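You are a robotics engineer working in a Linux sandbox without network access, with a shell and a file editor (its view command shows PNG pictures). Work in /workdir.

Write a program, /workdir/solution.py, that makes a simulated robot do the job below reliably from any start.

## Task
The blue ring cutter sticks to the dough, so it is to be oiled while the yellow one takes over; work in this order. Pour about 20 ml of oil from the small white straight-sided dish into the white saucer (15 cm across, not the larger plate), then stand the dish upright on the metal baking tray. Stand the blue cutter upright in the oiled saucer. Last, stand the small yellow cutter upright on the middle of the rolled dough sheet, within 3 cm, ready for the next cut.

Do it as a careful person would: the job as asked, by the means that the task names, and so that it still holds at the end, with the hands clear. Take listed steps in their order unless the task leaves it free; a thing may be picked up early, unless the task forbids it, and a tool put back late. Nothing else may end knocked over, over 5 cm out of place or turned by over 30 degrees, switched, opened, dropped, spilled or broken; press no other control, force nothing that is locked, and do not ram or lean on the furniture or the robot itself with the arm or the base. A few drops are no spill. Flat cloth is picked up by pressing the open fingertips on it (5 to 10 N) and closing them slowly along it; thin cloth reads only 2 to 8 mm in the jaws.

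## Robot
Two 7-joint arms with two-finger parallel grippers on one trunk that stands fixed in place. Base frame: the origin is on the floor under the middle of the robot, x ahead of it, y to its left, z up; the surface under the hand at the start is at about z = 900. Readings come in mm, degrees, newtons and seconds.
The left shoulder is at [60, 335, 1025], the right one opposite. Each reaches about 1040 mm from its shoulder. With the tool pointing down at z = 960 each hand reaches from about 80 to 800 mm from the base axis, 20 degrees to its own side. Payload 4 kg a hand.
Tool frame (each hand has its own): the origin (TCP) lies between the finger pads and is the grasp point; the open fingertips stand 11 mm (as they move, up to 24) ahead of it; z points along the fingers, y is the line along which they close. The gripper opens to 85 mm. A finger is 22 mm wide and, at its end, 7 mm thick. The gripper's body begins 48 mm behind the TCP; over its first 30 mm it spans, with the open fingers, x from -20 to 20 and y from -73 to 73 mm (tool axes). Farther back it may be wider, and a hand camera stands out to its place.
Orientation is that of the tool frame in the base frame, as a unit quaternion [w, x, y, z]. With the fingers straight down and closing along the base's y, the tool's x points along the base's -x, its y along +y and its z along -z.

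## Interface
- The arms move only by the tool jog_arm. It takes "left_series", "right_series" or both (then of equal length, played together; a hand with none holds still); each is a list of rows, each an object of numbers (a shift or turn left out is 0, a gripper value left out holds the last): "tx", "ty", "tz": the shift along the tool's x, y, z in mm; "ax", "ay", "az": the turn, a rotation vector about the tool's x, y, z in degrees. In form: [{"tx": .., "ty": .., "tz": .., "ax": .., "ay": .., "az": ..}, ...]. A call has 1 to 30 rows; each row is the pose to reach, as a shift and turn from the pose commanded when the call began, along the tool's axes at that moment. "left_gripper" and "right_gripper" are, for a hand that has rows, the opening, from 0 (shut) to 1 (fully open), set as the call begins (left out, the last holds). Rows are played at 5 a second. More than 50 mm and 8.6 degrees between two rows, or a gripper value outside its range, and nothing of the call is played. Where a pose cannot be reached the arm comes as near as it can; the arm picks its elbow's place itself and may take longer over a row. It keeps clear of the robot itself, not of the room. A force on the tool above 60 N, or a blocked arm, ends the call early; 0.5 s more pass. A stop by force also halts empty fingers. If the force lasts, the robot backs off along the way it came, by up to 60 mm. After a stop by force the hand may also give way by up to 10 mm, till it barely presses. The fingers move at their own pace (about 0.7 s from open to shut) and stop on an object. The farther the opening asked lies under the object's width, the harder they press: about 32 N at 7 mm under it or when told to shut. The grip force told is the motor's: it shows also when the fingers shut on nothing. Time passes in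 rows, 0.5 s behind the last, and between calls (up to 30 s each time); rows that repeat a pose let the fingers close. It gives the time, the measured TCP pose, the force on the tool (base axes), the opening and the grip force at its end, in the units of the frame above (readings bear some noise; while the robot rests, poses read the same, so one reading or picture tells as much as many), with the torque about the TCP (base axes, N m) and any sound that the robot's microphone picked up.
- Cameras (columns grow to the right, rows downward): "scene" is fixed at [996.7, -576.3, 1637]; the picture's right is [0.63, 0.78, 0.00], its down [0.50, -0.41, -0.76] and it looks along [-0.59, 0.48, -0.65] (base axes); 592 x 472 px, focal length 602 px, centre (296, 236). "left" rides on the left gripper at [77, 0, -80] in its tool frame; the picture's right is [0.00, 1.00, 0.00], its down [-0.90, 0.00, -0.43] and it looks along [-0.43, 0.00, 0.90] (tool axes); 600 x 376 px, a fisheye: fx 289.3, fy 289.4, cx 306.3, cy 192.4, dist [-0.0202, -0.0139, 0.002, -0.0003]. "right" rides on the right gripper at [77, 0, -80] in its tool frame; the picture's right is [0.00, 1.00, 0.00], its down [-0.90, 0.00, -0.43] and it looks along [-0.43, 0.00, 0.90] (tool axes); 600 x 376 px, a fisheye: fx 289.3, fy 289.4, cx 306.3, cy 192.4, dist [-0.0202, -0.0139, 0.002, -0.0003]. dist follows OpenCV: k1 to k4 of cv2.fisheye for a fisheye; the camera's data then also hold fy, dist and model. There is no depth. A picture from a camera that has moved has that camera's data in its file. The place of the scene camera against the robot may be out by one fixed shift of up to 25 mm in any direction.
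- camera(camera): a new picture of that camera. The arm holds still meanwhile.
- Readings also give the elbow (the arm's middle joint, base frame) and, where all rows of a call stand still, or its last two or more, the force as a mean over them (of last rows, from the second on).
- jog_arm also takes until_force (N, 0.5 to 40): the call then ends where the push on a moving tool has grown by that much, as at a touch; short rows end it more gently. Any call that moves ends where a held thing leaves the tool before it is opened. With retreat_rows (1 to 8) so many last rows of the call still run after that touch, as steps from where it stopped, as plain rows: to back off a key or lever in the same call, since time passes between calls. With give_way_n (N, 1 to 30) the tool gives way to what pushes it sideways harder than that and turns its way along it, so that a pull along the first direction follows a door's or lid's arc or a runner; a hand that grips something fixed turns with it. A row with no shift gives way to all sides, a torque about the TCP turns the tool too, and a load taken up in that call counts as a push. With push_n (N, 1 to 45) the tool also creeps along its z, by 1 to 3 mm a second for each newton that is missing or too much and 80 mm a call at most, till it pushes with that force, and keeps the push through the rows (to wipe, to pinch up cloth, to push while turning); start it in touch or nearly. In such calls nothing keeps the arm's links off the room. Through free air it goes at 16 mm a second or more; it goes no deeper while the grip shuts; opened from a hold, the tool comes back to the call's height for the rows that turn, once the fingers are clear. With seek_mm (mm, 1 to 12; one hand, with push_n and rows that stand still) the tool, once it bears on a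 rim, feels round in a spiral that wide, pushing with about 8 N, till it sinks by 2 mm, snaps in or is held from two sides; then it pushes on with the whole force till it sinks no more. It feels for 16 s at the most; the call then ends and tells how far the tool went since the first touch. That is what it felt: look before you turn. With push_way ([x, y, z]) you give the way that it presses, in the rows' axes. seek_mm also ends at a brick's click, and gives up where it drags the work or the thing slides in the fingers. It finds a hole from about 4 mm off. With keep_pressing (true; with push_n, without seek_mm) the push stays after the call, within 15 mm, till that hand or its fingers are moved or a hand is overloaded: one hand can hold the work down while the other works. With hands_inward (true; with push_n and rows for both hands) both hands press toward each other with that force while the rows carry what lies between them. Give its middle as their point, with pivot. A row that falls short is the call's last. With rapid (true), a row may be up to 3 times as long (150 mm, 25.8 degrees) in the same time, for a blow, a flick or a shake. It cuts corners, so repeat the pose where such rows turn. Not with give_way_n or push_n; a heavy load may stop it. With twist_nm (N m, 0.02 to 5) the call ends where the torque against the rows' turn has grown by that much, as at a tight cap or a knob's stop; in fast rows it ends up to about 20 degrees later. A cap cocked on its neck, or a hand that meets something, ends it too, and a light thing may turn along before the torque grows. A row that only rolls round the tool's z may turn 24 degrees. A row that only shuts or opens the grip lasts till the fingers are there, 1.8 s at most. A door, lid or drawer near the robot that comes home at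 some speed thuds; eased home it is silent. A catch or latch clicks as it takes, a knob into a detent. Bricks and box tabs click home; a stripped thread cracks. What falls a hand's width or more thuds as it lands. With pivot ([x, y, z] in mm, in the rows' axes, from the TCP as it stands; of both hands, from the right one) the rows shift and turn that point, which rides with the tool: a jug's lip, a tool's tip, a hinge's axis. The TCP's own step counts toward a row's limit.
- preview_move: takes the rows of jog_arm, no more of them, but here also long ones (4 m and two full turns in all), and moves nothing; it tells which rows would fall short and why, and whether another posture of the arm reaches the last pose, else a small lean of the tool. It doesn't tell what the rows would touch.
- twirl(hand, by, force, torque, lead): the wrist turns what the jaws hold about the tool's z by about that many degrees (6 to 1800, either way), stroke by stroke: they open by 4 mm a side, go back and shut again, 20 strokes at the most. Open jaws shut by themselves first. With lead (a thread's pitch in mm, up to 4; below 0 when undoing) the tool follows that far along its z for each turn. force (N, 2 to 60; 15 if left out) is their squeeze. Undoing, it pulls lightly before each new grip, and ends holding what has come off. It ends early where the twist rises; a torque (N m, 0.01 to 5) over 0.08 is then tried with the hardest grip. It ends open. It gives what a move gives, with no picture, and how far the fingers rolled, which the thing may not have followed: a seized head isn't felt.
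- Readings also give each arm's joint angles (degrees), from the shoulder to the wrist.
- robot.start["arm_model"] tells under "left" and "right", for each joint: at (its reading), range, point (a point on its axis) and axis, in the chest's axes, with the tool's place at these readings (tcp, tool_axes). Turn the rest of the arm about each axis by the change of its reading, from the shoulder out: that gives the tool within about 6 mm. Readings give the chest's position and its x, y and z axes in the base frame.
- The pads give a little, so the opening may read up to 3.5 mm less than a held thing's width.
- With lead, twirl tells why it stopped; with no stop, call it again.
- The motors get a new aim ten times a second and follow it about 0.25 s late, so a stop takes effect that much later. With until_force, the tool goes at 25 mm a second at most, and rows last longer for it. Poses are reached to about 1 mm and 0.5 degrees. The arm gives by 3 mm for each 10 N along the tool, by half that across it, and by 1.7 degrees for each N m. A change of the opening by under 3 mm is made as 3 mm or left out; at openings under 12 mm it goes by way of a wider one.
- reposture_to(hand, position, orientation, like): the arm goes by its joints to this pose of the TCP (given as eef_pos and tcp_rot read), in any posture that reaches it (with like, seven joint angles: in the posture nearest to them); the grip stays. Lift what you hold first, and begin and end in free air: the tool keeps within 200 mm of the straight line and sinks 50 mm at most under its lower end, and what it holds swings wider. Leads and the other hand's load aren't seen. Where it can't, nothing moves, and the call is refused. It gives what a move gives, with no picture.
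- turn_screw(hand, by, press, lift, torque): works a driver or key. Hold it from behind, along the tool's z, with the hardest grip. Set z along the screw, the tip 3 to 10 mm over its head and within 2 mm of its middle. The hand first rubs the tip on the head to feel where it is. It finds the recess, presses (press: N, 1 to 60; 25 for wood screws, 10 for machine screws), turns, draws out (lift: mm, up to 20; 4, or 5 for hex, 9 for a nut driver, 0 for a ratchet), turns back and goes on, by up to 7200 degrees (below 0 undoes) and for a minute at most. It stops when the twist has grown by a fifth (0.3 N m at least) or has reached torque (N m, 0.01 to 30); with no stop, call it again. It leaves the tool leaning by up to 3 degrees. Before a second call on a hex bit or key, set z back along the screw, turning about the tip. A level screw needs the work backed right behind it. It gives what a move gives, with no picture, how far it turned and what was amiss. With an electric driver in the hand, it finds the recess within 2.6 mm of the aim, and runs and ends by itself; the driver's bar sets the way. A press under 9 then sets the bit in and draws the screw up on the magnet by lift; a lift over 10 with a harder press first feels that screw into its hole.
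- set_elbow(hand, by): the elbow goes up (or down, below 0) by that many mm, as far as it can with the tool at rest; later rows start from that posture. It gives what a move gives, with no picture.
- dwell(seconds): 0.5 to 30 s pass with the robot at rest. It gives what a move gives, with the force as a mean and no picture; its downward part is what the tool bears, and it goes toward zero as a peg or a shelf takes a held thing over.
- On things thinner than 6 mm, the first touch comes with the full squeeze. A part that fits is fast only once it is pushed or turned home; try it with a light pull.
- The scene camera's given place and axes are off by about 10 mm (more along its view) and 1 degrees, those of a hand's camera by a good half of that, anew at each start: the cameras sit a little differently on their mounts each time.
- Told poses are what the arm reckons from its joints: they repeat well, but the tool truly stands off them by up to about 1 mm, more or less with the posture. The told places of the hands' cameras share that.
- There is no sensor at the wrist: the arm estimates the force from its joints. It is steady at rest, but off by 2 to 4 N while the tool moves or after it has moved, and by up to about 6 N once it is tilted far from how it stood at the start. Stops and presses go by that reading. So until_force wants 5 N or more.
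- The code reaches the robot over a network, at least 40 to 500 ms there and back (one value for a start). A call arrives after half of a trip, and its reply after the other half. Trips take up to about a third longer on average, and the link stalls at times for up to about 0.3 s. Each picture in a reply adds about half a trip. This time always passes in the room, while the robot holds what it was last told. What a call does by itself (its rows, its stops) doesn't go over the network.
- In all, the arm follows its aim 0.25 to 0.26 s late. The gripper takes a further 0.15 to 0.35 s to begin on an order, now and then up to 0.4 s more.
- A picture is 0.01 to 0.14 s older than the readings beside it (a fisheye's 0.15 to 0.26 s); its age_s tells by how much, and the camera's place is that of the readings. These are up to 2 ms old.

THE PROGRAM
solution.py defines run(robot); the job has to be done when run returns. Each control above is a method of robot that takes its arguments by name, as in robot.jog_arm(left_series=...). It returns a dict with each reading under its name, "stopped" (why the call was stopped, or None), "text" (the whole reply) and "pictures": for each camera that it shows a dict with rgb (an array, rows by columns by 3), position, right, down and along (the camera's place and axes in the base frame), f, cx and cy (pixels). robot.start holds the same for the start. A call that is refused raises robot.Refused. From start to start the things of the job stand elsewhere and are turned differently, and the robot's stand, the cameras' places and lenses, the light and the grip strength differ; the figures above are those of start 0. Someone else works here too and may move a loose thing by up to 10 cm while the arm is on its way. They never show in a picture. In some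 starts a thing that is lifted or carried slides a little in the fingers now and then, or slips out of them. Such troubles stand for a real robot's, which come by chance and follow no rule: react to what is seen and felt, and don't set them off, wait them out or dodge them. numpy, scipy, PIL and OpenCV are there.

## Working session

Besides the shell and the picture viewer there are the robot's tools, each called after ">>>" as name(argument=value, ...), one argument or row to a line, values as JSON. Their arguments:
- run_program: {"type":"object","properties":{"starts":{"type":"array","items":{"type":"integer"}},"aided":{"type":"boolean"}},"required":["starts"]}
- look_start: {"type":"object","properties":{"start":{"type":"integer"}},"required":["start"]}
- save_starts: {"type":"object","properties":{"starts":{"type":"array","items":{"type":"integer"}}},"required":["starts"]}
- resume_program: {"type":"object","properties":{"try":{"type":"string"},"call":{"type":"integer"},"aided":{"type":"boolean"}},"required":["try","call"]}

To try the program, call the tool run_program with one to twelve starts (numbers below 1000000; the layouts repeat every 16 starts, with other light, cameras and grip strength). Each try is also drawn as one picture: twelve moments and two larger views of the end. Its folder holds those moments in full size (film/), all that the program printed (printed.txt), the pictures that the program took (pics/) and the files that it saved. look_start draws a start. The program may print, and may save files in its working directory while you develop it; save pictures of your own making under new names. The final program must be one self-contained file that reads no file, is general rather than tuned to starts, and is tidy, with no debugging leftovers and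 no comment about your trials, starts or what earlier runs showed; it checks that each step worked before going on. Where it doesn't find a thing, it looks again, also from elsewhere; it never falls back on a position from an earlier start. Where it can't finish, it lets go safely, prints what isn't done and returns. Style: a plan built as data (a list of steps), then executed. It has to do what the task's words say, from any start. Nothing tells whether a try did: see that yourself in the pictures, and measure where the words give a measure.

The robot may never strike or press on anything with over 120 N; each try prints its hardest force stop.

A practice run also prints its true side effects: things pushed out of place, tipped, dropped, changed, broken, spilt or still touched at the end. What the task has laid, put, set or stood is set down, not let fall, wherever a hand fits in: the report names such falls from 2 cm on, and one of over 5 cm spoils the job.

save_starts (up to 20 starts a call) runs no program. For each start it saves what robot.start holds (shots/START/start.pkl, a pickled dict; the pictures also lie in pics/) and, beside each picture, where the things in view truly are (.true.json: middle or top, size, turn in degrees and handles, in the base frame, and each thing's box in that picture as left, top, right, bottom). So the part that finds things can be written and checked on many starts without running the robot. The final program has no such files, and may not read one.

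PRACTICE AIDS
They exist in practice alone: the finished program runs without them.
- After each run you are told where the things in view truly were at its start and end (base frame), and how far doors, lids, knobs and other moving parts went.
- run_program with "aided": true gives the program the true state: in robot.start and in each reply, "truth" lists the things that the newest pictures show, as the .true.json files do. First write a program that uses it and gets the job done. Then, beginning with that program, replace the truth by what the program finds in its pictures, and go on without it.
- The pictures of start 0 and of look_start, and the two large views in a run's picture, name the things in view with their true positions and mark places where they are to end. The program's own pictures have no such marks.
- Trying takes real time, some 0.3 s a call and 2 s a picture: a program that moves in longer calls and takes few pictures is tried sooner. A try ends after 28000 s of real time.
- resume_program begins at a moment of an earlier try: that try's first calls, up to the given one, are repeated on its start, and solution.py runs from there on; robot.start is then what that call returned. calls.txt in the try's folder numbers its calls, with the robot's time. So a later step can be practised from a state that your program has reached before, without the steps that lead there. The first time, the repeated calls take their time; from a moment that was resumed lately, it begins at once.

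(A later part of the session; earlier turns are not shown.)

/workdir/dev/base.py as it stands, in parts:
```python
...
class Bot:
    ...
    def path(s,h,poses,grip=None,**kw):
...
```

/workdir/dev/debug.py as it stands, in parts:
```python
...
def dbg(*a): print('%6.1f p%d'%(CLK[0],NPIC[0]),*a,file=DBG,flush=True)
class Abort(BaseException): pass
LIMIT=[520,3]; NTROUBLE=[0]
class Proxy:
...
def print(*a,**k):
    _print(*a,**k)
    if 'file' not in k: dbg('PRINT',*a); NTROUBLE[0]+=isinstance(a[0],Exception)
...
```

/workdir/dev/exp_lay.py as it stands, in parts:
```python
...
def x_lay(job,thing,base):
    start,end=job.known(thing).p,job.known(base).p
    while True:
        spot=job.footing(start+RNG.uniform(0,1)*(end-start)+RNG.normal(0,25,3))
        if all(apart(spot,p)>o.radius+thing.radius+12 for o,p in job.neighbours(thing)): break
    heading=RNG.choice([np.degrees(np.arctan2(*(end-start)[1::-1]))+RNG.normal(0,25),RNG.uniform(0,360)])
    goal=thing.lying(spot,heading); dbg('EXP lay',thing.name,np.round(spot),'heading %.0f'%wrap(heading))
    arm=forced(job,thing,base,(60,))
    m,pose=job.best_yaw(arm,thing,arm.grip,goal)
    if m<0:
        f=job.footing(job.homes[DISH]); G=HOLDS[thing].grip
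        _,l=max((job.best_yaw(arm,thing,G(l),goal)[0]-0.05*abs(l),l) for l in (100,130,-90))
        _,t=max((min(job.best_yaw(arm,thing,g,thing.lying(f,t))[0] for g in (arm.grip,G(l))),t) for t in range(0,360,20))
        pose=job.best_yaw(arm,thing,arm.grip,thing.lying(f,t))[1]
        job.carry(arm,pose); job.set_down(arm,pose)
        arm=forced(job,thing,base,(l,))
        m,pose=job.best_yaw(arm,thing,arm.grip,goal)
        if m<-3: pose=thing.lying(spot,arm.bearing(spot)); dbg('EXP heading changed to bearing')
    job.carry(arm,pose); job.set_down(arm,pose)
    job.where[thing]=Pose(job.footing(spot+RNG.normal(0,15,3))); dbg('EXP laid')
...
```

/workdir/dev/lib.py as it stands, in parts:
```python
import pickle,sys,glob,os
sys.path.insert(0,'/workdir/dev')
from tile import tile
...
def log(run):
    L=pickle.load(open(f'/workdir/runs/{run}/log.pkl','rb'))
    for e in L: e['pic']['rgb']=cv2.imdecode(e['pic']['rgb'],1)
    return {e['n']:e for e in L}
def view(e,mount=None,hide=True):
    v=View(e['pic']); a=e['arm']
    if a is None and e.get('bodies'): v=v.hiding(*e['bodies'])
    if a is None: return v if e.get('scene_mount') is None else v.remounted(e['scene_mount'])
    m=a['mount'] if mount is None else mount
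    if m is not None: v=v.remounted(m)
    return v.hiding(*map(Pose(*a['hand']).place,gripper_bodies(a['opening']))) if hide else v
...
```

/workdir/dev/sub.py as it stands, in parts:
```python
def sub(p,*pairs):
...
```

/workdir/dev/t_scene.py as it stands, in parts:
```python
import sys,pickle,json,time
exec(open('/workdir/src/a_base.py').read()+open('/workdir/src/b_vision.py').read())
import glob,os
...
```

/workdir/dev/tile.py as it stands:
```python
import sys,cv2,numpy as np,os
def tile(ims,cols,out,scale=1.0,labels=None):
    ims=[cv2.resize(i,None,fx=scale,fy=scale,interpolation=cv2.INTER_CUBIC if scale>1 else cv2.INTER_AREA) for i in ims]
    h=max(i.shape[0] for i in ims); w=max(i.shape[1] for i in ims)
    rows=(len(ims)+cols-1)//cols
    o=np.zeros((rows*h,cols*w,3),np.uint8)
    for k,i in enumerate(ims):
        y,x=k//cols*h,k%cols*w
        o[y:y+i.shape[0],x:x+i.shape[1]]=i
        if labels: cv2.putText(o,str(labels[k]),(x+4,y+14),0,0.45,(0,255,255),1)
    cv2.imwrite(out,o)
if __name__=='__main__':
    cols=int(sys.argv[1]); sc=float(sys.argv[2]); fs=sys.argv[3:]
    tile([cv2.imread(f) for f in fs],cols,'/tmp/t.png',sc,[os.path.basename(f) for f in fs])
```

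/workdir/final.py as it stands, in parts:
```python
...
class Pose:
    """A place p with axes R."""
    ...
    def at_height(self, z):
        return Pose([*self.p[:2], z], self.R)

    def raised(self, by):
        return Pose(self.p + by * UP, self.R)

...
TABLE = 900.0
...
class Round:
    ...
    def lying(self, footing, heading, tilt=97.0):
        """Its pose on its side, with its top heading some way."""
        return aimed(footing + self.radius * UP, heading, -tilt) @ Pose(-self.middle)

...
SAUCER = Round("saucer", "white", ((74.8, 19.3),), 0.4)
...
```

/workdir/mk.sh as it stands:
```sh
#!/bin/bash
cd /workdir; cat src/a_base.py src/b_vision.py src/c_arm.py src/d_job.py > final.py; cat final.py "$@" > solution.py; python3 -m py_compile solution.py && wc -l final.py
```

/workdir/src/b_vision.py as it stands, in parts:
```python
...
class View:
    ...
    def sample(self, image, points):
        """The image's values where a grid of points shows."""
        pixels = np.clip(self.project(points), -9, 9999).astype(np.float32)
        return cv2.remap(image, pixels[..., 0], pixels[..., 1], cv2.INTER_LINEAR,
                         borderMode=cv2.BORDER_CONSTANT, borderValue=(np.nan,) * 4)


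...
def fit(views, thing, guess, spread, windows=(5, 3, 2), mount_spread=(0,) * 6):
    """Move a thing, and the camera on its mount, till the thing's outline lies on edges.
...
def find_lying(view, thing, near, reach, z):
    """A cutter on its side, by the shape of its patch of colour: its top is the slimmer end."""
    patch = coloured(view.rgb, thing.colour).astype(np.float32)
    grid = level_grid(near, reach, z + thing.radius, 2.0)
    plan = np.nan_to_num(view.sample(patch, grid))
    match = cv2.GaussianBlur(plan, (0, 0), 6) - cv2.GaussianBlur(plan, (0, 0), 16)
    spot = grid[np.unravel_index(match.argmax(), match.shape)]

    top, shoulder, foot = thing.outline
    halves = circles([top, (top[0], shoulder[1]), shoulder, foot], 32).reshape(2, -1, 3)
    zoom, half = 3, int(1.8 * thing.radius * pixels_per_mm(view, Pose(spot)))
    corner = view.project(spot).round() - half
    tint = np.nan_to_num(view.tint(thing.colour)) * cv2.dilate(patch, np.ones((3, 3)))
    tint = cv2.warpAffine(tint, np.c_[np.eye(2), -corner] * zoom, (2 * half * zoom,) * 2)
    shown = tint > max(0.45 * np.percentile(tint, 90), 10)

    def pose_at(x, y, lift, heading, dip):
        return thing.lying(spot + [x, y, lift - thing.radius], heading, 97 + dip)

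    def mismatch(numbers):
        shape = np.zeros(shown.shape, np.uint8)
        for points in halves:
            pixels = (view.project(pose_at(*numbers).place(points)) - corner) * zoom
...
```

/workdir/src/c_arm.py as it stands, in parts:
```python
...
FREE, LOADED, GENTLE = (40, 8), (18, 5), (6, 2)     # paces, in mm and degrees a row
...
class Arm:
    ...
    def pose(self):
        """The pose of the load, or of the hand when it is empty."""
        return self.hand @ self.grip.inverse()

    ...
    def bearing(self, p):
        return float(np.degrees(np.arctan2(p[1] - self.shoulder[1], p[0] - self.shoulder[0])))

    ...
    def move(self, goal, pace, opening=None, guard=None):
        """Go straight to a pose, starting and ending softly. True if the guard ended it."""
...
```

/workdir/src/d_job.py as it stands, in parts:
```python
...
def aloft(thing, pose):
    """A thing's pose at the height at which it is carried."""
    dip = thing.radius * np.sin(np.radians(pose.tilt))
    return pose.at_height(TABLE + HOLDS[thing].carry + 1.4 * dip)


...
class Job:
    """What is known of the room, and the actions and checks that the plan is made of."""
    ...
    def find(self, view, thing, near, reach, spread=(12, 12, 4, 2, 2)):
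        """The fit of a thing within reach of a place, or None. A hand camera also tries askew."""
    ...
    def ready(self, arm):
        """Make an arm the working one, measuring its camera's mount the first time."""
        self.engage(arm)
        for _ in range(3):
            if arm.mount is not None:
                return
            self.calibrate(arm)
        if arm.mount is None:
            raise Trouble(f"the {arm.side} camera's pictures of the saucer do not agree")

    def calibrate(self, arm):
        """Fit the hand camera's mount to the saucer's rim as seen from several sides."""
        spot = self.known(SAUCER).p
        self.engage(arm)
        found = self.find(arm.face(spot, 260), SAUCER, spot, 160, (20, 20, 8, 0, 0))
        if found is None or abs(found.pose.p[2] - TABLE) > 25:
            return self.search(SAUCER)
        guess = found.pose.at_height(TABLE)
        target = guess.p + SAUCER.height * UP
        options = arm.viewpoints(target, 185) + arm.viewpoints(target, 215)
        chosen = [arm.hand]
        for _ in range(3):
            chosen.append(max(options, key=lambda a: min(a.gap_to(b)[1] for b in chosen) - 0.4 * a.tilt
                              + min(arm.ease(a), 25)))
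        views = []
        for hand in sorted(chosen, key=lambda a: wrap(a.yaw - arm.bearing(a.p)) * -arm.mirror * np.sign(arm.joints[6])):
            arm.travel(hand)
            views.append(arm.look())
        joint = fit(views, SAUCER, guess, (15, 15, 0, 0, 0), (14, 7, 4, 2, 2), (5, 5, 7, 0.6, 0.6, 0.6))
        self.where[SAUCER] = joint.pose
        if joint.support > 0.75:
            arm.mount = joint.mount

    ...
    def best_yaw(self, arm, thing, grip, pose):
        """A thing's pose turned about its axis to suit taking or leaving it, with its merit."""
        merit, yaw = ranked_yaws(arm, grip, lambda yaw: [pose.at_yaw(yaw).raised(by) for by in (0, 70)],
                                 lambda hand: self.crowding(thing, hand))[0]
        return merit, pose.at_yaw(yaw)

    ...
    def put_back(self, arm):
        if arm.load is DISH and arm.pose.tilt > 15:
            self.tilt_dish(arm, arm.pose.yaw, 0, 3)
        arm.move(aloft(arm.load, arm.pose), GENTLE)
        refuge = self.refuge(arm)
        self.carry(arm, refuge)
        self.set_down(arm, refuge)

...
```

View /tmp/t.png

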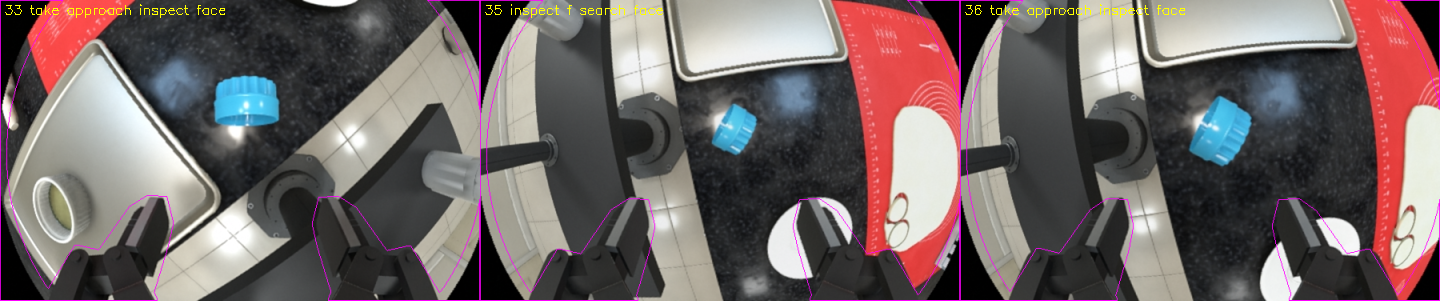

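```bash
cd /workdir && cat > /tmp/e4.py <<'EOF'
import sys; sys.path.insert(0,'dev')
from sub import sub
sub('src/b_vision.py',
 ('''    plan = np.nan_to_num(view.sample(patch, grid))
''','''    tint = np.nan_to_num(view.tint(thing.colour)) * cv2.dilate(patch, np.ones((3, 3)))
    plan = np.nan_to_num(view.sample(tint, grid))
'''),
 ('''    tint = np.nan_to_num(view.tint(thing.colour)) * cv2.dilate(patch, np.ones((3, 3)))
    tint = cv2.warpAffine''','''    tint = cv2.warpAffine'''))
sub('src/d_job.py',
 ('abs(found.pose.p[2] - TABLE) > 25','abs(found.pose.p[2] - TABLE) > 40'),
 ('''        arm.move(aloft(arm.load, arm.pose), GENTLE)
        refuge''','''        arm.move(arm.pose.raised(max(5, aloft(arm.load, arm.pose).p[2] - arm.pose.p[2])), GENTLE)
        refuge'''))
sub('dev/exp_lay.py',
 ("if m<-3: pose=thing.lying(spot,arm.bearing(spot)); dbg('EXP heading changed to bearing')",
  "if m<3: spot=f; pose=max((job.best_yaw(arm,thing,arm.grip,thing.lying(f,t)) for t in RNG.uniform(0,360,4)),key=lambda o:o[0])[1]; dbg('EXP laid at home')"))
EOF
python3 /tmp/e4.py; python3 dev/t_lying.py $(cd runs; ls -d 020_* 019_* ) 2>&1 | awk '{print}' | grep -c err; python3 dev/t_lying.py $(cd runs; ls -d 020_*) 2>&1 | cut -c1-70 | head -60
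cat > dev/t_mount.py <<'EOF'
# first calibration picture with an added camera error: is the saucer still found, does the joint fit converge?
import sys; sys.path.insert(0,'/workdir/dev')
from lib import *
job=Job.__new__(Job); job.where={}
for run in sys.argv[1:]:
    L=log(run); es=[e for e in L.values() if 'calibrate' in e['stack'] and e['arm']][:5]
    m=[e['arm']['mount'] for e in L.values() if e['cam']==es[0]['cam'] and e['arm']['mount'] is not None][0]
    c=np.array([*es[0]['truth']['saucer']['centre'][:2],TABLE]); o=[]
    for err in ([0,0,28,0,0,0],[0,0,-28,0,0,0],[14,0,20,0,2,0],[0,14,-20,-2,0,1.5]):
        vs=[]
        for e in es:
            v=view(e,m-np.array(err)); v.told=v.pose; vs.append(v)
        f=job.find(vs[0],SAUCER,c+[15,10,0],160,(20,20,8,0,0))
        if f is None: o.append('NONE'); continue
        j=fit(vs[1:],SAUCER,f.pose.at_height(TABLE),(15,15,0,0,0),(14,7,4,2,2),(5,5,7,.6,.6,.6))
        o.append('%.2f z%.0f -> %.2f %s'%(f.support,f.pose.p[2]-TABLE,j.support,np.round(j.mount-err,0).astype(int)))
    print(run,' | '.join(o),flush=True)
EOF
python3 dev/t_mount.py 020_start55 020_start56 020_start57 020_start58 020_start59 020_start60
```

```text
69
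020_start55 39 yell err [ 0. -1.  1.] tilt 99/98 0.5s [0]
020_start55 48 yell err [ 0. -1. -1.] tilt 102/100 0.6s [0]
020_start55 56 yell err [ 1. -1. -2.] tilt 99/98 0.6s [0]
020_start56 28 blue err [1. 1. 2.] tilt 100/98 0.6s [0]
020_start56 36 blue err [3. 0. 1.] tilt 100/98 0.6s [0]
020_start56 68 yell err [3. 0. 0.] tilt 97/96 0.5s [0]
020_start57 29 blue err [0. 2. 1.] tilt 99/99 0.6s [0]
020_start57 59 yell err [ 1. -0.  0.] tilt 100/98 0.5s [0]
020_start58 33 blue err [ 1. -2.  2.] tilt 99/98 0.7s [0]
020_start58 36 blue err [ 1. -2.  3.] tilt 99/98 0.7s [0]
020_start58 44 blue err [ 3. -2. -2.] tilt 111/112 0.7s [0]
020_start58 69 yell err [ 2. -2.  1.] tilt 99/98 0.6s [0]
020_start58 78 yell err [-2.  2.  3.] tilt 99/98 0.6s [0]
020_start58 81 yell err [-1.  1.  3.] tilt 101/98 0.6s [0]
020_start59 34 blue err [ 2. -2. -2.] tilt 100/100 0.7s [0]
020_start59 60 yell err [ 1. -1.  0.] tilt 100/98 0.6s [0]
020_start59 69 yell err [ 1. -1.  2.] tilt 100/98 0.6s [0]
020_start59 77 yell err [-1.  1.  0.] tilt 99/98 0.6s [0]
020_start60 29 blue err [-1.  1.  0.] tilt 100/98 0.7s [0]
020_start60 41 blue err [2. 1. 1.] tilt 99/98 0.7s [0]
020_start60 66 yell err [-1. -0.  1.] tilt 99/98 0.6s [0]
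020_start60 75 yell err [1. 1. 2.] tilt 99/98 0.6s [0]
020_start60 83 yell err [-0. -1.  2.] tilt 98/98 0.5s [0]
020_start61 34 blue err [ 1. -1. -1.] tilt 98/98 0.7s [0]
020_start61 59 yell err [2. 2. 1.] tilt 99/98 0.6s [0]
020_start62 33 blue err [-1.  1.  2.] tilt 100/98 0.7s [0]
020_start62 36 blue err [-0.  2.  2.] tilt 99/98 0.7s [0]
020_start62 39 blue err [-0.  2.  1.] tilt 99/98 0.7s [0]
020_start62 43 blue err [-1.  2.  2.] tilt 99/98 0.7s [0]
020_start62 46 blue err [-1.  2.  2.] tilt 99/98 0.7s [0]
020_start62 49 blue err [-0.  2.  2.] tilt 99/98 0.7s [0]
020_start62 53 blue err [-0.  2.  2.] tilt 99/98 0.9s [0]
020_start62 56 blue err [-1.  2.  3.] tilt 99/98 1.0s [0]
020_start62 59 blue err [-1.  2.  2.] tilt 99/98 1.1s [0]
020_start62 63 blue err [-1.  2.  3.] tilt 99/98 0.8s [0]
020_start62 66 blue err [-0.  2.  1.] tilt 99/98 0.8s [0]
020_start62 69 blue err [-0.  2.  3.] tilt 99/98 0.8s [0]
020_start62 73 blue err [-0.  2.  1.] tilt 99/98 0.9s [0]
020_start62 76 blue err [-1.  2.  2.] tilt 99/98 0.9s [0]
020_start62 79 blue err [-0.  2.  2.] tilt 99/98 0.8s [0]
020_start62 83 blue err [-0.  2.  2.] tilt 99/98 0.8s [0]
020_start62 86 blue err [-0.  2.  3.] tilt 99/98 0.8s [0]
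020_start62 89 blue err [-1.  2.  2.] tilt 99/98 0.8s [0]
020_start62 93 blue err [-0.  2.  2.] tilt 99/98 0.7s [0]
020_start62 96 blue err [-1.  2.  3.] tilt 99/98 0.7s [0]
020_start62 99 blue err [-1.  2.  1.] tilt 99/98 0.7s [0]
020_start62 103 blue err [-0.  2.  2.] tilt 99/98 0.7s [0]
020_start62 106 blue err [-1.  2.  3.] tilt 99/98 0.7s [0]
020_start62 109 blue err [-1.  2.  2.] tilt 99/98 0.7s [0]
020_start55 1.00 z28 -> 1.00 [0 0 0 0 0 0] | 1.00 z-27 -> 1.00 [0 0 0 0 0 0] | 1.00 z21 -> 0.32 [-14  -4   0   0  -2   0] | 1.00 z-20 -> 0.30 [  2 -13   0   2   0  -2]
020_start56 1.00 z28 -> 0.99 [ 0 -1  0  0  0  0] | 1.00 z-28 -> 0.99 [0 0 0 0 0 0] | 1.00 z20 -> 0.32 [-14  -3   0   0  -2   0] | 1.00 z-21 -> 0.30 [  0 -12   0   2   0  -1]
020_start57 1.00 z27 -> 1.00 [ 0 -1  0  0  0  0] | NONE | 1.00 z21 -> 0.19 [-16  -3 -11   0  -2   0] | 1.00 z-19 -> 0.33 [ 0 -9  1  2  0 -1]
020_start58 1.00 z29 -> 1.00 [0 0 0 0 0 0] | 1.00 z-26 -> 1.00 [0 0 0 0 0 0] | 1.00 z21 -> 0.31 [-16  -5   1   0  -2   0] | NONE
020_start59 1.00 z28 -> 1.00 [0 0 0 0 0 0] | 1.00 z-28 -> 1.00 [0 0 0 0 0 0] | 1.00 z20 -> 0.32 [-12  -3   0   0  -2   0] | 1.00 z-20 -> 0.28 [  0 -14   0   2   0  -2]
020_start60 1.00 z28 -> 0.95 [0 0 0 0 0 0] | NONE | 1.00 z20 -> 0.30 [-14  -2   0   0  -2   0] | NONE
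```

```bash
cd /workdir && cat > dev/t_mount.py <<'EOF'
import sys; sys.path.insert(0,'/workdir/dev')
from lib import *
job=Job.__new__(Job); job.where={}; rng=np.random.default_rng(0); res={}
for run in sys.argv[1:]:
    L=log(run); es=[e for e in L.values() if 'calibrate' in e['stack'] and e['arm']][:5]
    m=[e['arm']['mount'] for e in L.values() if e['cam']==es[0]['cam'] and e['arm']['mount'] is not None][0]
    c=np.array([*es[0]['truth']['saucer']['centre'][:2],TABLE])
    for size in (7,10,13,16,20):
        a=rng.uniform(0,6.3); u=np.array([np.cos(a),np.sin(a)])*size
        err=np.array([*u*.75,rng.normal(0,8),-u[1]*.25/3.5,u[0]*.25/3.5,rng.normal(0,.6)]); vs=[]
        for e in es:
            v=view(e,m-err); v.told=v.pose; vs.append(v)
        f=job.find(vs[0],SAUCER,c+[15,10,0],160,(20,20,8,0,0))
        if f is None: print('NONE'); continue
        g=f.pose.at_height(TABLE)
        fs=[job.find(v,SAUCER,g.p,60,(20,20,8,0,0)) for v in vs[1:]]; g2=Pose(np.mean([x.pose.p for x in [f]+fs if x],0)).at_height(TABLE)
        for k,(gg,w) in dict(old=(g,(14,7,4,2,2)),wide=(g,(28,14,7,4,2,2)),wide2=(g,(24,18,12,7,4,2,2)),mean=(g2,(14,7,4,2,2)),meanw=(g2,(20,14,7,4,2,2))).items():
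            j=fit(vs[1:],SAUCER,gg,(15,15,0,0,0),w,(5,5,7,.6,.6,.6))
            res.setdefault(k,{}).setdefault(size,[]).append(j.support>0.75 and np.abs(j.mount-err)[:3].max()<3)
for k,r in res.items(): print(k,{s:'%d/%d'%(sum(a),len(a)) for s,a in r.items()})
EOF
python3 dev/t_mount.py $(cd runs; ls -d 020_* 019_*)
```

```text
old {7: '18/18', 10: '18/18', 13: '17/18', 16: '11/18', 20: '1/18'}
wide {7: '18/18', 10: '18/18', 13: '18/18', 16: '18/18', 20: '14/18'}
wide2 {7: '18/18', 10: '18/18', 13: '18/18', 16: '18/18', 20: '14/18'}
mean {7: '18/18', 10: '18/18', 13: '18/18', 16: '18/18', 20: '17/18'}
meanw {7: '18/18', 10: '18/18', 13: '18/18', 16: '18/18', 20: '18/18'}
```

```bash
cd /workdir && sed -i 's/(15, 15, 0, 0, 0), (14, 7, 4, 2, 2)/(15, 15, 0, 0, 0), (28, 14, 7, 4, 2, 2)/' src/d_job.py && sed -i 's/^LIMIT=\[520,3\]/LIMIT=[800,6]/' dev/debug.py && ./mk.sh dev/debug.py
```

```text
1459 final.py
```

>>> run_program(
  starts=[63,64,65,66,67,68,69,70,71,72,73,74],
  aided=true,
)

```text
start 63: the program ran to its end; ended at 265 s after 117 calls; force stops 0; side effects: none; picture: runs/021_start63/film.png
truly, at the start (base frame, mm): oil dish middle [448.0, -47.0, 923.0], turned -173.0 degrees; saucer middle [491.0, -185.0, 910.0], turned 91.0 degrees; baking tray middle [455.0, 220.0, 909.0], turned -90.0 degrees; round dough cutter middle [702.0, -182.0, 925.0], turned -83.0 degrees; small dough cutter middle [378.0, -462.0, 917.0], turned 175.0 degrees; dough sheet middle [789.0, -216.0, 904.0]; dough scrap middle [652.0, -295.0, 904.0]; dough round middle [674.0, -254.0, 906.0]; dough round middle [684.0, -314.0, 905.0]
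truly, at the end (base frame, mm): oil dish middle [432.0, 219.0, 927.0], turned -110.0 degrees; saucer middle [491.0, -185.0, 910.0], turned 91.0 degrees; baking tray middle [455.0, 220.0, 909.0], turned -90.0 degrees; round dough cutter middle [490.0, -184.0, 923.0], turned -78.0 degrees; small dough cutter middle [792.0, -212.0, 925.0], turned 117.0 degrees; dough sheet middle [789.0, -216.0, 904.0]; large dough cutter middle [660.0, -800.0, 917.0], turned -40.0 degrees
truly, parts that move: left table cupboard door turns from 0 (shut) to 108 (open) degrees: 0 at the start, 0 to 0 on the way, 0 at the end; top left chest drawer slides from 0 (shut) to 475 (open) mm: 0 at the start, 0 to 0 on the way, 0 at the end; second left chest drawer slides from 0 (shut) to 475 (open) mm: 0 at the start, 0 to 0 on the way, 0 at the end; right table cupboard door turns from 0 (shut) to 108 (open) degrees: 0 at the start, 0 to 0 on the way, 0 at the end
the saucer holds 19.2 ml of oil
the oil dish stands 24 mm from the baking tray's middle, tilted by 0 degrees
the blue cutter stands 1 mm from the saucer's middle, tilted by 2 degrees
the yellow cutter stands 2 mm from the dough sheet's middle, tilted by 0 degrees

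start 64: the program ran to its end; ended at 254 s after 121 calls; force stops 0; side effects: none; picture: runs/021_start64/film.png
truly, at the start (base frame, mm): oil dish middle [386.0, 60.0, 923.0], turned -172.0 degrees; saucer middle [459.0, -92.0, 910.0], turned 2.0 degrees; baking tray middle [455.0, 320.0, 909.0], turned -90.0 degrees; round dough cutter middle [702.0, -82.0, 925.0], turned -83.0 degrees; small dough cutter middle [382.0, -464.0, 917.0], turned -57.0 degrees; dough sheet middle [789.0, -116.0, 904.0]; dough round middle [674.0, -154.0, 906.0]; dough scrap middle [652.0, -195.0, 904.0]
truly, at the end (base frame, mm): oil dish middle [422.0, 229.0, 927.0], turned -126.0 degrees; saucer middle [459.0, -92.0, 910.0], turned 2.0 degrees; baking tray middle [455.0, 320.0, 909.0], turned -90.0 degrees; round dough cutter middle [457.0, -93.0, 923.0], turned -73.0 degrees; small dough cutter middle [794.0, -114.0, 925.0], turned -108.0 degrees; dough sheet middle [789.0, -116.0, 904.0]; large dough cutter middle [660.0, -700.0, 917.0], turned -40.0 degrees
truly, parts that move: top left chest drawer slides from 0 (shut) to 475 (open) mm: 0 at the start, 0 to 0 on the way, 0 at the end
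the saucer holds 19.6 ml of oil
the oil dish stands 89 mm from the baking tray's middle, tilted by 1 degrees
the blue cutter stands 2 mm from the saucer's middle, tilted by 2 degrees
the yellow cutter stands 2 mm from the dough sheet's middle, tilted by 1 degrees

start 65: the program ran to its end; ended at 274 s after 122 calls; force stops 0; side effects: none; picture: runs/021_start65/film.png
truly, at the start (base frame, mm): oil dish middle [451.0, 51.0, 923.0], turned -109.0 degrees; saucer middle [527.0, -96.0, 910.0], turned -91.0 degrees; baking tray middle [505.0, 320.0, 909.0], turned -90.0 degrees; round dough cutter middle [752.0, -82.0, 925.0], turned -83.0 degrees; small dough cutter middle [588.0, -433.0, 917.0], turned -120.0 degrees; dough sheet middle [839.0, -116.0, 904.0]; dough scrap middle [702.0, -195.0, 904.0]; dough round middle [734.0, -214.0, 905.0]; dough round middle [724.0, -154.0, 906.0]
truly, at the end (base frame, mm): oil dish middle [469.0, 226.0, 927.0], turned -19.0 degrees; saucer middle [527.0, -96.0, 910.0], turned -91.0 degrees; baking tray middle [505.0, 320.0, 909.0], turned -90.0 degrees; round dough cutter middle [527.0, -97.0, 923.0], turned -97.0 degrees; small dough cutter middle [844.0, -112.0, 925.0], turned -134.0 degrees; dough sheet middle [839.0, -116.0, 904.0]; large dough cutter middle [710.0, -700.0, 917.0], turned -40.0 degrees
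truly, parts that move: left table cupboard door turns from 0 (shut) to 108 (open) degrees: 0 at the start, 0 to 0 on the way, 0 at the end; top left chest drawer slides from 0 (shut) to 475 (open) mm: 0 at the start, 0 to 0 on the way, 0 at the end
the saucer holds 20.0 ml of oil
the oil dish stands 107 mm from the baking tray's middle, tilted by 1 degrees
the blue cutter stands 2 mm from the saucer's middle, tilted by 1 degrees
the yellow cutter stands 0 mm from the dough sheet's middle, tilted by 1 degrees

start 66: the program ran to its end; ended at 253 s after 115 calls; force stops 0; side effects: none; picture: runs/021_start66/film.png
truly, at the start (base frame, mm): oil dish middle [290.0, 58.0, 923.0], turned -171.0 degrees; saucer middle [360.0, -148.0, 910.0], turned 177.0 degrees; baking tray middle [316.0, 360.0, 909.0], turned -89.0 degrees; round dough cutter middle [602.0, -82.0, 925.0], turned -83.0 degrees; small dough cutter middle [308.0, -438.0, 917.0], turned -128.0 degrees; dough sheet middle [689.0, -116.0, 904.0]; dough scrap middle [552.0, -195.0, 904.0]; dough round middle [584.0, -214.0, 905.0]; dough round middle [574.0, -154.0, 906.0]
truly, at the end (base frame, mm): oil dish middle [356.0, 271.0, 927.0], turned -107.0 degrees; saucer middle [360.0, -148.0, 910.0], turned 177.0 degrees; baking tray middle [316.0, 360.0, 909.0], turned -89.0 degrees; round dough cutter middle [359.0, -147.0, 923.0], turned -78.0 degrees; small dough cutter middle [694.0, -112.0, 925.0], turned 154.0 degrees; dough sheet middle [689.0, -116.0, 904.0]; large dough cutter middle [560.0, -700.0, 917.0], turned -40.0 degrees
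the saucer holds 20.2 ml of oil
the oil dish stands 98 mm from the baking tray's middle, tilted by 1 degrees
the blue cutter stands 1 mm from the saucer's middle, tilted by 1 degrees
the yellow cutter stands 0 mm from the dough sheet's middle, tilted by 1 degrees

start 67: the program ran to its end; ended at 285 s after 123 calls; force stops 0; side effects: none; picture: runs/021_start67/film.png
truly, at the start (base frame, mm): oil dish middle [589.0, -107.0, 923.0], turned 160.0 degrees; saucer middle [434.0, -464.0, 910.0], turned 126.0 degrees; baking tray middle [505.0, 170.0, 909.0], turned -90.0 degrees; round dough cutter middle [752.0, -232.0, 925.0], turned -83.0 degrees; small dough cutter middle [585.0, -491.0, 917.0], turned 105.0 degrees; dough sheet middle [839.0, -266.0, 904.0]
truly, at the end (base frame, mm): oil dish middle [486.0, 169.0, 927.0], turned -153.0 degrees; saucer middle [434.0, -464.0, 910.0], turned 126.0 degrees; baking tray middle [505.0, 170.0, 909.0], turned -90.0 degrees; round dough cutter middle [434.0, -464.0, 923.0], turned -143.0 degrees; small dough cutter middle [841.0, -262.0, 925.0], turned 176.0 degrees; dough sheet middle [839.0, -266.0, 904.0]
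truly, parts that move: top left chest drawer slides from 0 (shut) to 475 (open) mm: 0 at the start, 0 to 0 on the way, 0 at the end; second left chest drawer slides from 0 (shut) to 475 (open) mm: 0 at the start, 0 to 0 on the way, 0 at the end; right table cupboard door turns from 0 (shut) to 108 (open) degrees: 0 at the start, 0 to 0 on the way, 0 at the end
the saucer holds 19.4 ml of oil
the oil dish stands 16 mm from the baking tray's middle, tilted by 0 degrees
the blue cutter stands 0 mm from the saucer's middle, tilted by 1 degrees
the fingers met something on their way to the yellow cutter
the yellow cutter stands 3 mm from the dough sheet's middle, tilted by 1 degrees

start 68: the program ran to its end; ended at 265 s after 121 calls; force stops 0; side effects: none; picture: runs/021_start68/film.png
truly, at the start (base frame, mm): oil dish middle [473.0, 51.0, 923.0], turned -97.0 degrees; saucer middle [365.0, -129.0, 910.0], turned -13.0 degrees; baking tray middle [376.0, 351.0, 909.0], turned 97.0 degrees; round dough cutter middle [652.0, -82.0, 925.0], turned -83.0 degrees; small dough cutter middle [473.0, -395.0, 917.0], turned 26.0 degrees; dough sheet middle [739.0, -116.0, 904.0]; dough scrap middle [602.0, -195.0, 904.0]; dough round middle [634.0, -214.0, 905.0]; dough round middle [624.0, -154.0, 906.0]
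truly, at the end (base frame, mm): oil dish middle [352.0, 256.0, 927.0], turned -41.0 degrees; saucer middle [365.0, -129.0, 910.0], turned -13.0 degrees; baking tray middle [376.0, 351.0, 909.0], turned 97.0 degrees; round dough cutter middle [365.0, -129.0, 923.0], turned -76.0 degrees; small dough cutter middle [745.0, -113.0, 925.0], turned -7.0 degrees; dough sheet middle [739.0, -116.0, 904.0]; large dough cutter middle [610.0, -700.0, 917.0], turned -40.0 degrees
the saucer holds 20.4 ml of oil
the oil dish stands 98 mm from the baking tray's middle, tilted by 1 degrees
the blue cutter stands 1 mm from the saucer's middle, tilted by 0 degrees
the yellow cutter stands 1 mm from the dough sheet's middle, tilted by 1 degrees

start 69: the program ran to its end; ended at 271 s after 132 calls; force stops 0; side effects: none; picture: runs/021_start69/film.png
truly, at the start (base frame, mm): oil dish middle [420.0, 0.0, 923.0], turned -90.0 degrees; saucer middle [421.0, -134.0, 910.0], turned 90.0 degrees; baking tray middle [405.0, 270.0, 909.0], turned -90.0 degrees; round dough cutter middle [652.0, -132.0, 925.0], turned -83.0 degrees; small dough cutter middle [457.0, -393.0, 917.0], turned -97.0 degrees; dough sheet middle [739.0, -166.0, 904.0]; dough scrap middle [602.0, -245.0, 904.0]; dough round middle [624.0, -204.0, 906.0]; dough round middle [634.0, -264.0, 905.0]
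truly, at the end (base frame, mm): oil dish middle [403.0, 224.0, 927.0], turned -39.0 degrees; saucer middle [421.0, -134.0, 910.0], turned 90.0 degrees; baking tray middle [405.0, 270.0, 909.0], turned -90.0 degrees; round dough cutter middle [421.0, -133.0, 923.0], turned -72.0 degrees; small dough cutter middle [743.0, -163.0, 925.0], turned -156.0 degrees; dough sheet middle [739.0, -166.0, 904.0]; large dough cutter middle [610.0, -750.0, 917.0], turned -40.0 degrees; top left chest drawer middle [498.0, 525.0, 780.0], slid to 0.0 (shut 0.0, open 475.0)
truly, parts that move: top left chest drawer slides from 0 (shut) to 475 (open) mm: 0 at the start, 0 to 0 on the way, 0 at the end; left table cupboard door turns from 0 (shut) to 108 (open) degrees: 0 at the start, 0 to 0 on the way, 0 at the end; right table cupboard door turns from 0 (shut) to 108 (open) degrees: 0 at the start, 0 to 0 on the way, 0 at the end
the saucer holds 19.8 ml of oil
the oil dish stands 45 mm from the baking tray's middle, tilted by 1 degrees
the blue cutter stands 0 mm from the saucer's middle, tilted by 1 degrees
the yellow cutter is not between the fingers
the yellow cutter stands 2 mm from the dough sheet's middle, tilted by 1 degrees

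start 70: the program ran to its end; ended at 274 s after 125 calls; force stops 0; side effects: none; picture: runs/021_start70/film.png
truly, at the start (base frame, mm): oil dish middle [518.0, 61.0, 923.0], turned -83.0 degrees; saucer middle [481.0, -93.0, 910.0], turned -89.0 degrees; baking tray middle [455.0, 320.0, 909.0], turned -90.0 degrees; round dough cutter middle [702.0, -82.0, 925.0], turned -83.0 degrees; small dough cutter middle [331.0, -379.0, 917.0], turned 13.0 degrees; dough sheet middle [789.0, -116.0, 904.0]; dough round middle [674.0, -154.0, 906.0]; dough scrap middle [652.0, -195.0, 904.0]
truly, at the end (base frame, mm): oil dish middle [400.0, 226.0, 927.0], turned -38.0 degrees; saucer middle [481.0, -93.0, 910.0], turned -89.0 degrees; baking tray middle [455.0, 320.0, 909.0], turned -90.0 degrees; round dough cutter middle [480.0, -93.0, 923.0], turned -75.0 degrees; small dough cutter middle [793.0, -115.0, 925.0], turned -81.0 degrees; dough sheet middle [790.0, -118.0, 904.0]; large dough cutter middle [660.0, -700.0, 917.0], turned -40.0 degrees
truly, parts that move: top left chest drawer slides from 0 (shut) to 475 (open) mm: 0 at the start, 0 to 0 on the way, 0 at the end; right table cupboard door turns from 0 (shut) to 108 (open) degrees: 0 at the start, 0 to 0 on the way, 0 at the end
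the saucer holds 20.2 ml of oil
the oil dish stands 97 mm from the baking tray's middle, tilted by 1 degrees
the blue cutter stands 1 mm from the saucer's middle, tilted by 0 degrees
the yellow cutter stands 2 mm from the dough sheet's middle, tilted by 0 degrees

start 71: the program ran to its end; ended at 253 s after 122 calls; force stops 0; side effects: none; picture: runs/021_start71/film.png
truly, at the start (base frame, mm): oil dish middle [459.0, 12.0, 923.0], turned 89.0 degrees; saucer middle [457.0, -142.0, 910.0], turned 91.0 degrees; baking tray middle [405.0, 270.0, 909.0], turned -90.0 degrees; round dough cutter middle [652.0, -132.0, 925.0], turned -83.0 degrees; small dough cutter middle [473.0, -291.0, 917.0], turned -109.0 degrees; dough sheet middle [739.0, -166.0, 904.0]; dough scrap middle [602.0, -245.0, 904.0]; dough round middle [624.0, -204.0, 906.0]; dough round middle [634.0, -264.0, 905.0]
truly, at the end (base frame, mm): oil dish middle [365.0, 220.0, 927.0], turned 125.0 degrees; saucer middle [457.0, -142.0, 910.0], turned 91.0 degrees; baking tray middle [405.0, 270.0, 909.0], turned -90.0 degrees; round dough cutter middle [457.0, -141.0, 923.0], turned -75.0 degrees; small dough cutter middle [744.0, -163.0, 925.0], turned -39.0 degrees; dough sheet middle [739.0, -166.0, 904.0]; large dough cutter middle [610.0, -750.0, 917.0], turned -40.0 degrees; top left chest drawer middle [498.0, 525.0, 780.0], slid to 0.0 (shut 0.0, open 475.0)
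truly, parts that move: top left chest drawer slides from 0 (shut) to 475 (open) mm: 0 at the start, 0 to 0 on the way, 0 at the end
the saucer holds 20.5 ml of oil
the oil dish stands 62 mm from the baking tray's middle, tilted by 2 degrees
the blue cutter stands 2 mm from the saucer's middle, tilted by 1 degrees
the yellow cutter stands 1 mm from the dough sheet's middle, tilted by 0 degrees

start 72: the program ran to its end; ended at 288 s after 139 calls; force stops 0; side effects: none; picture: runs/021_start72/film.png
truly, at the start (base frame, mm): oil dish middle [480.0, -23.0, 923.0], turned 65.0 degrees; saucer middle [431.0, -249.0, 910.0], turned 134.0 degrees; baking tray middle [411.0, 271.0, 909.0], turned 89.0 degrees; round dough cutter middle [702.0, -182.0, 925.0], turned -83.0 degrees; small dough cutter middle [497.0, -608.0, 917.0], turned -56.0 degrees; dough sheet middle [789.0, -216.0, 904.0]; dough scrap middle [652.0, -295.0, 904.0]; dough round middle [684.0, -314.0, 905.0]; dough round middle [674.0, -254.0, 906.0]
truly, at the end (base frame, mm): oil dish middle [409.0, 226.0, 927.0], turned 110.0 degrees; saucer middle [431.0, -247.0, 910.0], turned 133.0 degrees; baking tray middle [411.0, 271.0, 909.0], turned 89.0 degrees; round dough cutter middle [432.0, -245.0, 923.0], turned -113.0 degrees; small dough cutter middle [793.0, -213.0, 925.0], turned -35.0 degrees; dough sheet middle [789.0, -216.0, 904.0]; large dough cutter middle [660.0, -800.0, 917.0], turned -40.0 degrees
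truly, parts that move: left table cupboard door turns from 0 (shut) to 108 (open) degrees: 0 at the start, 0 to 0 on the way, 0 at the end
the saucer holds 21.3 ml of oil
the oil dish stands 46 mm from the baking tray's middle, tilted by 1 degrees
the blue cutter stands 2 mm from the saucer's middle, tilted by 0 degrees
the yellow cutter stands 2 mm from the dough sheet's middle, tilted by 1 degrees
the yellow cutter stands 2 mm from the dough sheet's middle, tilted by 1 degrees

start 73: the program ran to its end; ended at 301 s after 126 calls; force stops 0; side effects: none; picture: runs/021_start73/film.png
truly, at the start (base frame, mm): oil dish middle [582.0, 86.0, 923.0], turned -9.0 degrees; saucer middle [443.0, -124.0, 910.0], turned -85.0 degrees; baking tray middle [505.0, 370.0, 909.0], turned -90.0 degrees; round dough cutter middle [752.0, -32.0, 925.0], turned -83.0 degrees; small dough cutter middle [602.0, -417.0, 917.0], turned -87.0 degrees; dough sheet middle [839.0, -66.0, 904.0]; dough scrap middle [702.0, -145.0, 904.0]
truly, at the end (base frame, mm): oil dish middle [506.0, 374.0, 927.0], turned 17.0 degrees; saucer middle [443.0, -124.0, 910.0], turned -85.0 degrees; baking tray middle [505.0, 370.0, 909.0], turned -90.0 degrees; round dough cutter middle [443.0, -123.0, 923.0], turned -66.0 degrees; small dough cutter middle [840.0, -61.0, 925.0], turned -80.0 degrees; dough sheet middle [839.0, -66.0, 904.0]; large dough cutter middle [710.0, -650.0, 917.0], turned -40.0 degrees
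truly, parts that move: top left chest drawer slides from 0 (shut) to 475 (open) mm: 0 at the start, 0 to 0 on the way, 0 at the end; second left chest drawer slides from 0 (shut) to 475 (open) mm: 0 at the start, 0 to 0 on the way, 0 at the end; right table cupboard door turns from 0 (shut) to 108 (open) degrees: 0 at the start, 0 to 0 on the way, 0 at the end
the saucer holds 19.8 ml of oil
the oil dish stands 1 mm from the baking tray's middle, tilted by 0 degrees
the blue cutter stands 1 mm from the saucer's middle, tilted by 1 degrees
the yellow cutter stands 3 mm from the dough sheet's middle, tilted by 3 degrees

start 74: the program ran to its end; ended at 271 s after 127 calls; force stops 0; side effects: none; picture: runs/021_start74/film.png
truly, at the start (base frame, mm): oil dish middle [337.0, 34.0, 923.0], turned -5.0 degrees; saucer middle [330.0, -272.0, 910.0], turned 176.0 degrees; baking tray middle [405.0, 320.0, 909.0], turned -90.0 degrees; round dough cutter middle [652.0, -82.0, 925.0], turned -83.0 degrees; small dough cutter middle [465.0, -286.0, 917.0], turned 134.0 degrees; dough sheet middle [739.0, -116.0, 904.0]; dough round middle [624.0, -154.0, 906.0]; dough scrap middle [602.0, -195.0, 904.0]
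truly, at the end (base frame, mm): oil dish middle [368.0, 270.0, 927.0], turned 68.0 degrees; saucer middle [330.0, -272.0, 910.0], turned 176.0 degrees; baking tray middle [405.0, 320.0, 909.0], turned -90.0 degrees; round dough cutter middle [333.0, -270.0, 923.0], turned 136.0 degrees; small dough cutter middle [744.0, -110.0, 925.0], turned -155.0 degrees; dough sheet middle [739.0, -116.0, 904.0]; large dough cutter middle [610.0, -700.0, 917.0], turned -40.0 degrees; top left chest drawer middle [498.0, 575.0, 780.0], slid to 0.0 (shut 0.0, open 475.0)
truly, parts that move: top left chest drawer slides from 0 (shut) to 475 (open) mm: 0 at the start, 0 to 0 on the way, 0 at the end; left table cupboard door turns from 0 (shut) to 108 (open) degrees: 0 at the start, 0 to 0 on the way, 0 at the end; right table cupboard door turns from 0 (shut) to 108 (open) degrees: 0 at the start, 0 to 0 on the way, 0 at the end
the saucer holds 20.3 ml of oil
the oil dish stands 62 mm from the baking tray's middle, tilted by 0 degrees
the blue cutter stands 5 mm from the saucer's middle, tilted by 2 degrees
the yellow cutter stands 2 mm from the dough sheet's middle, tilted by 1 degrees
```

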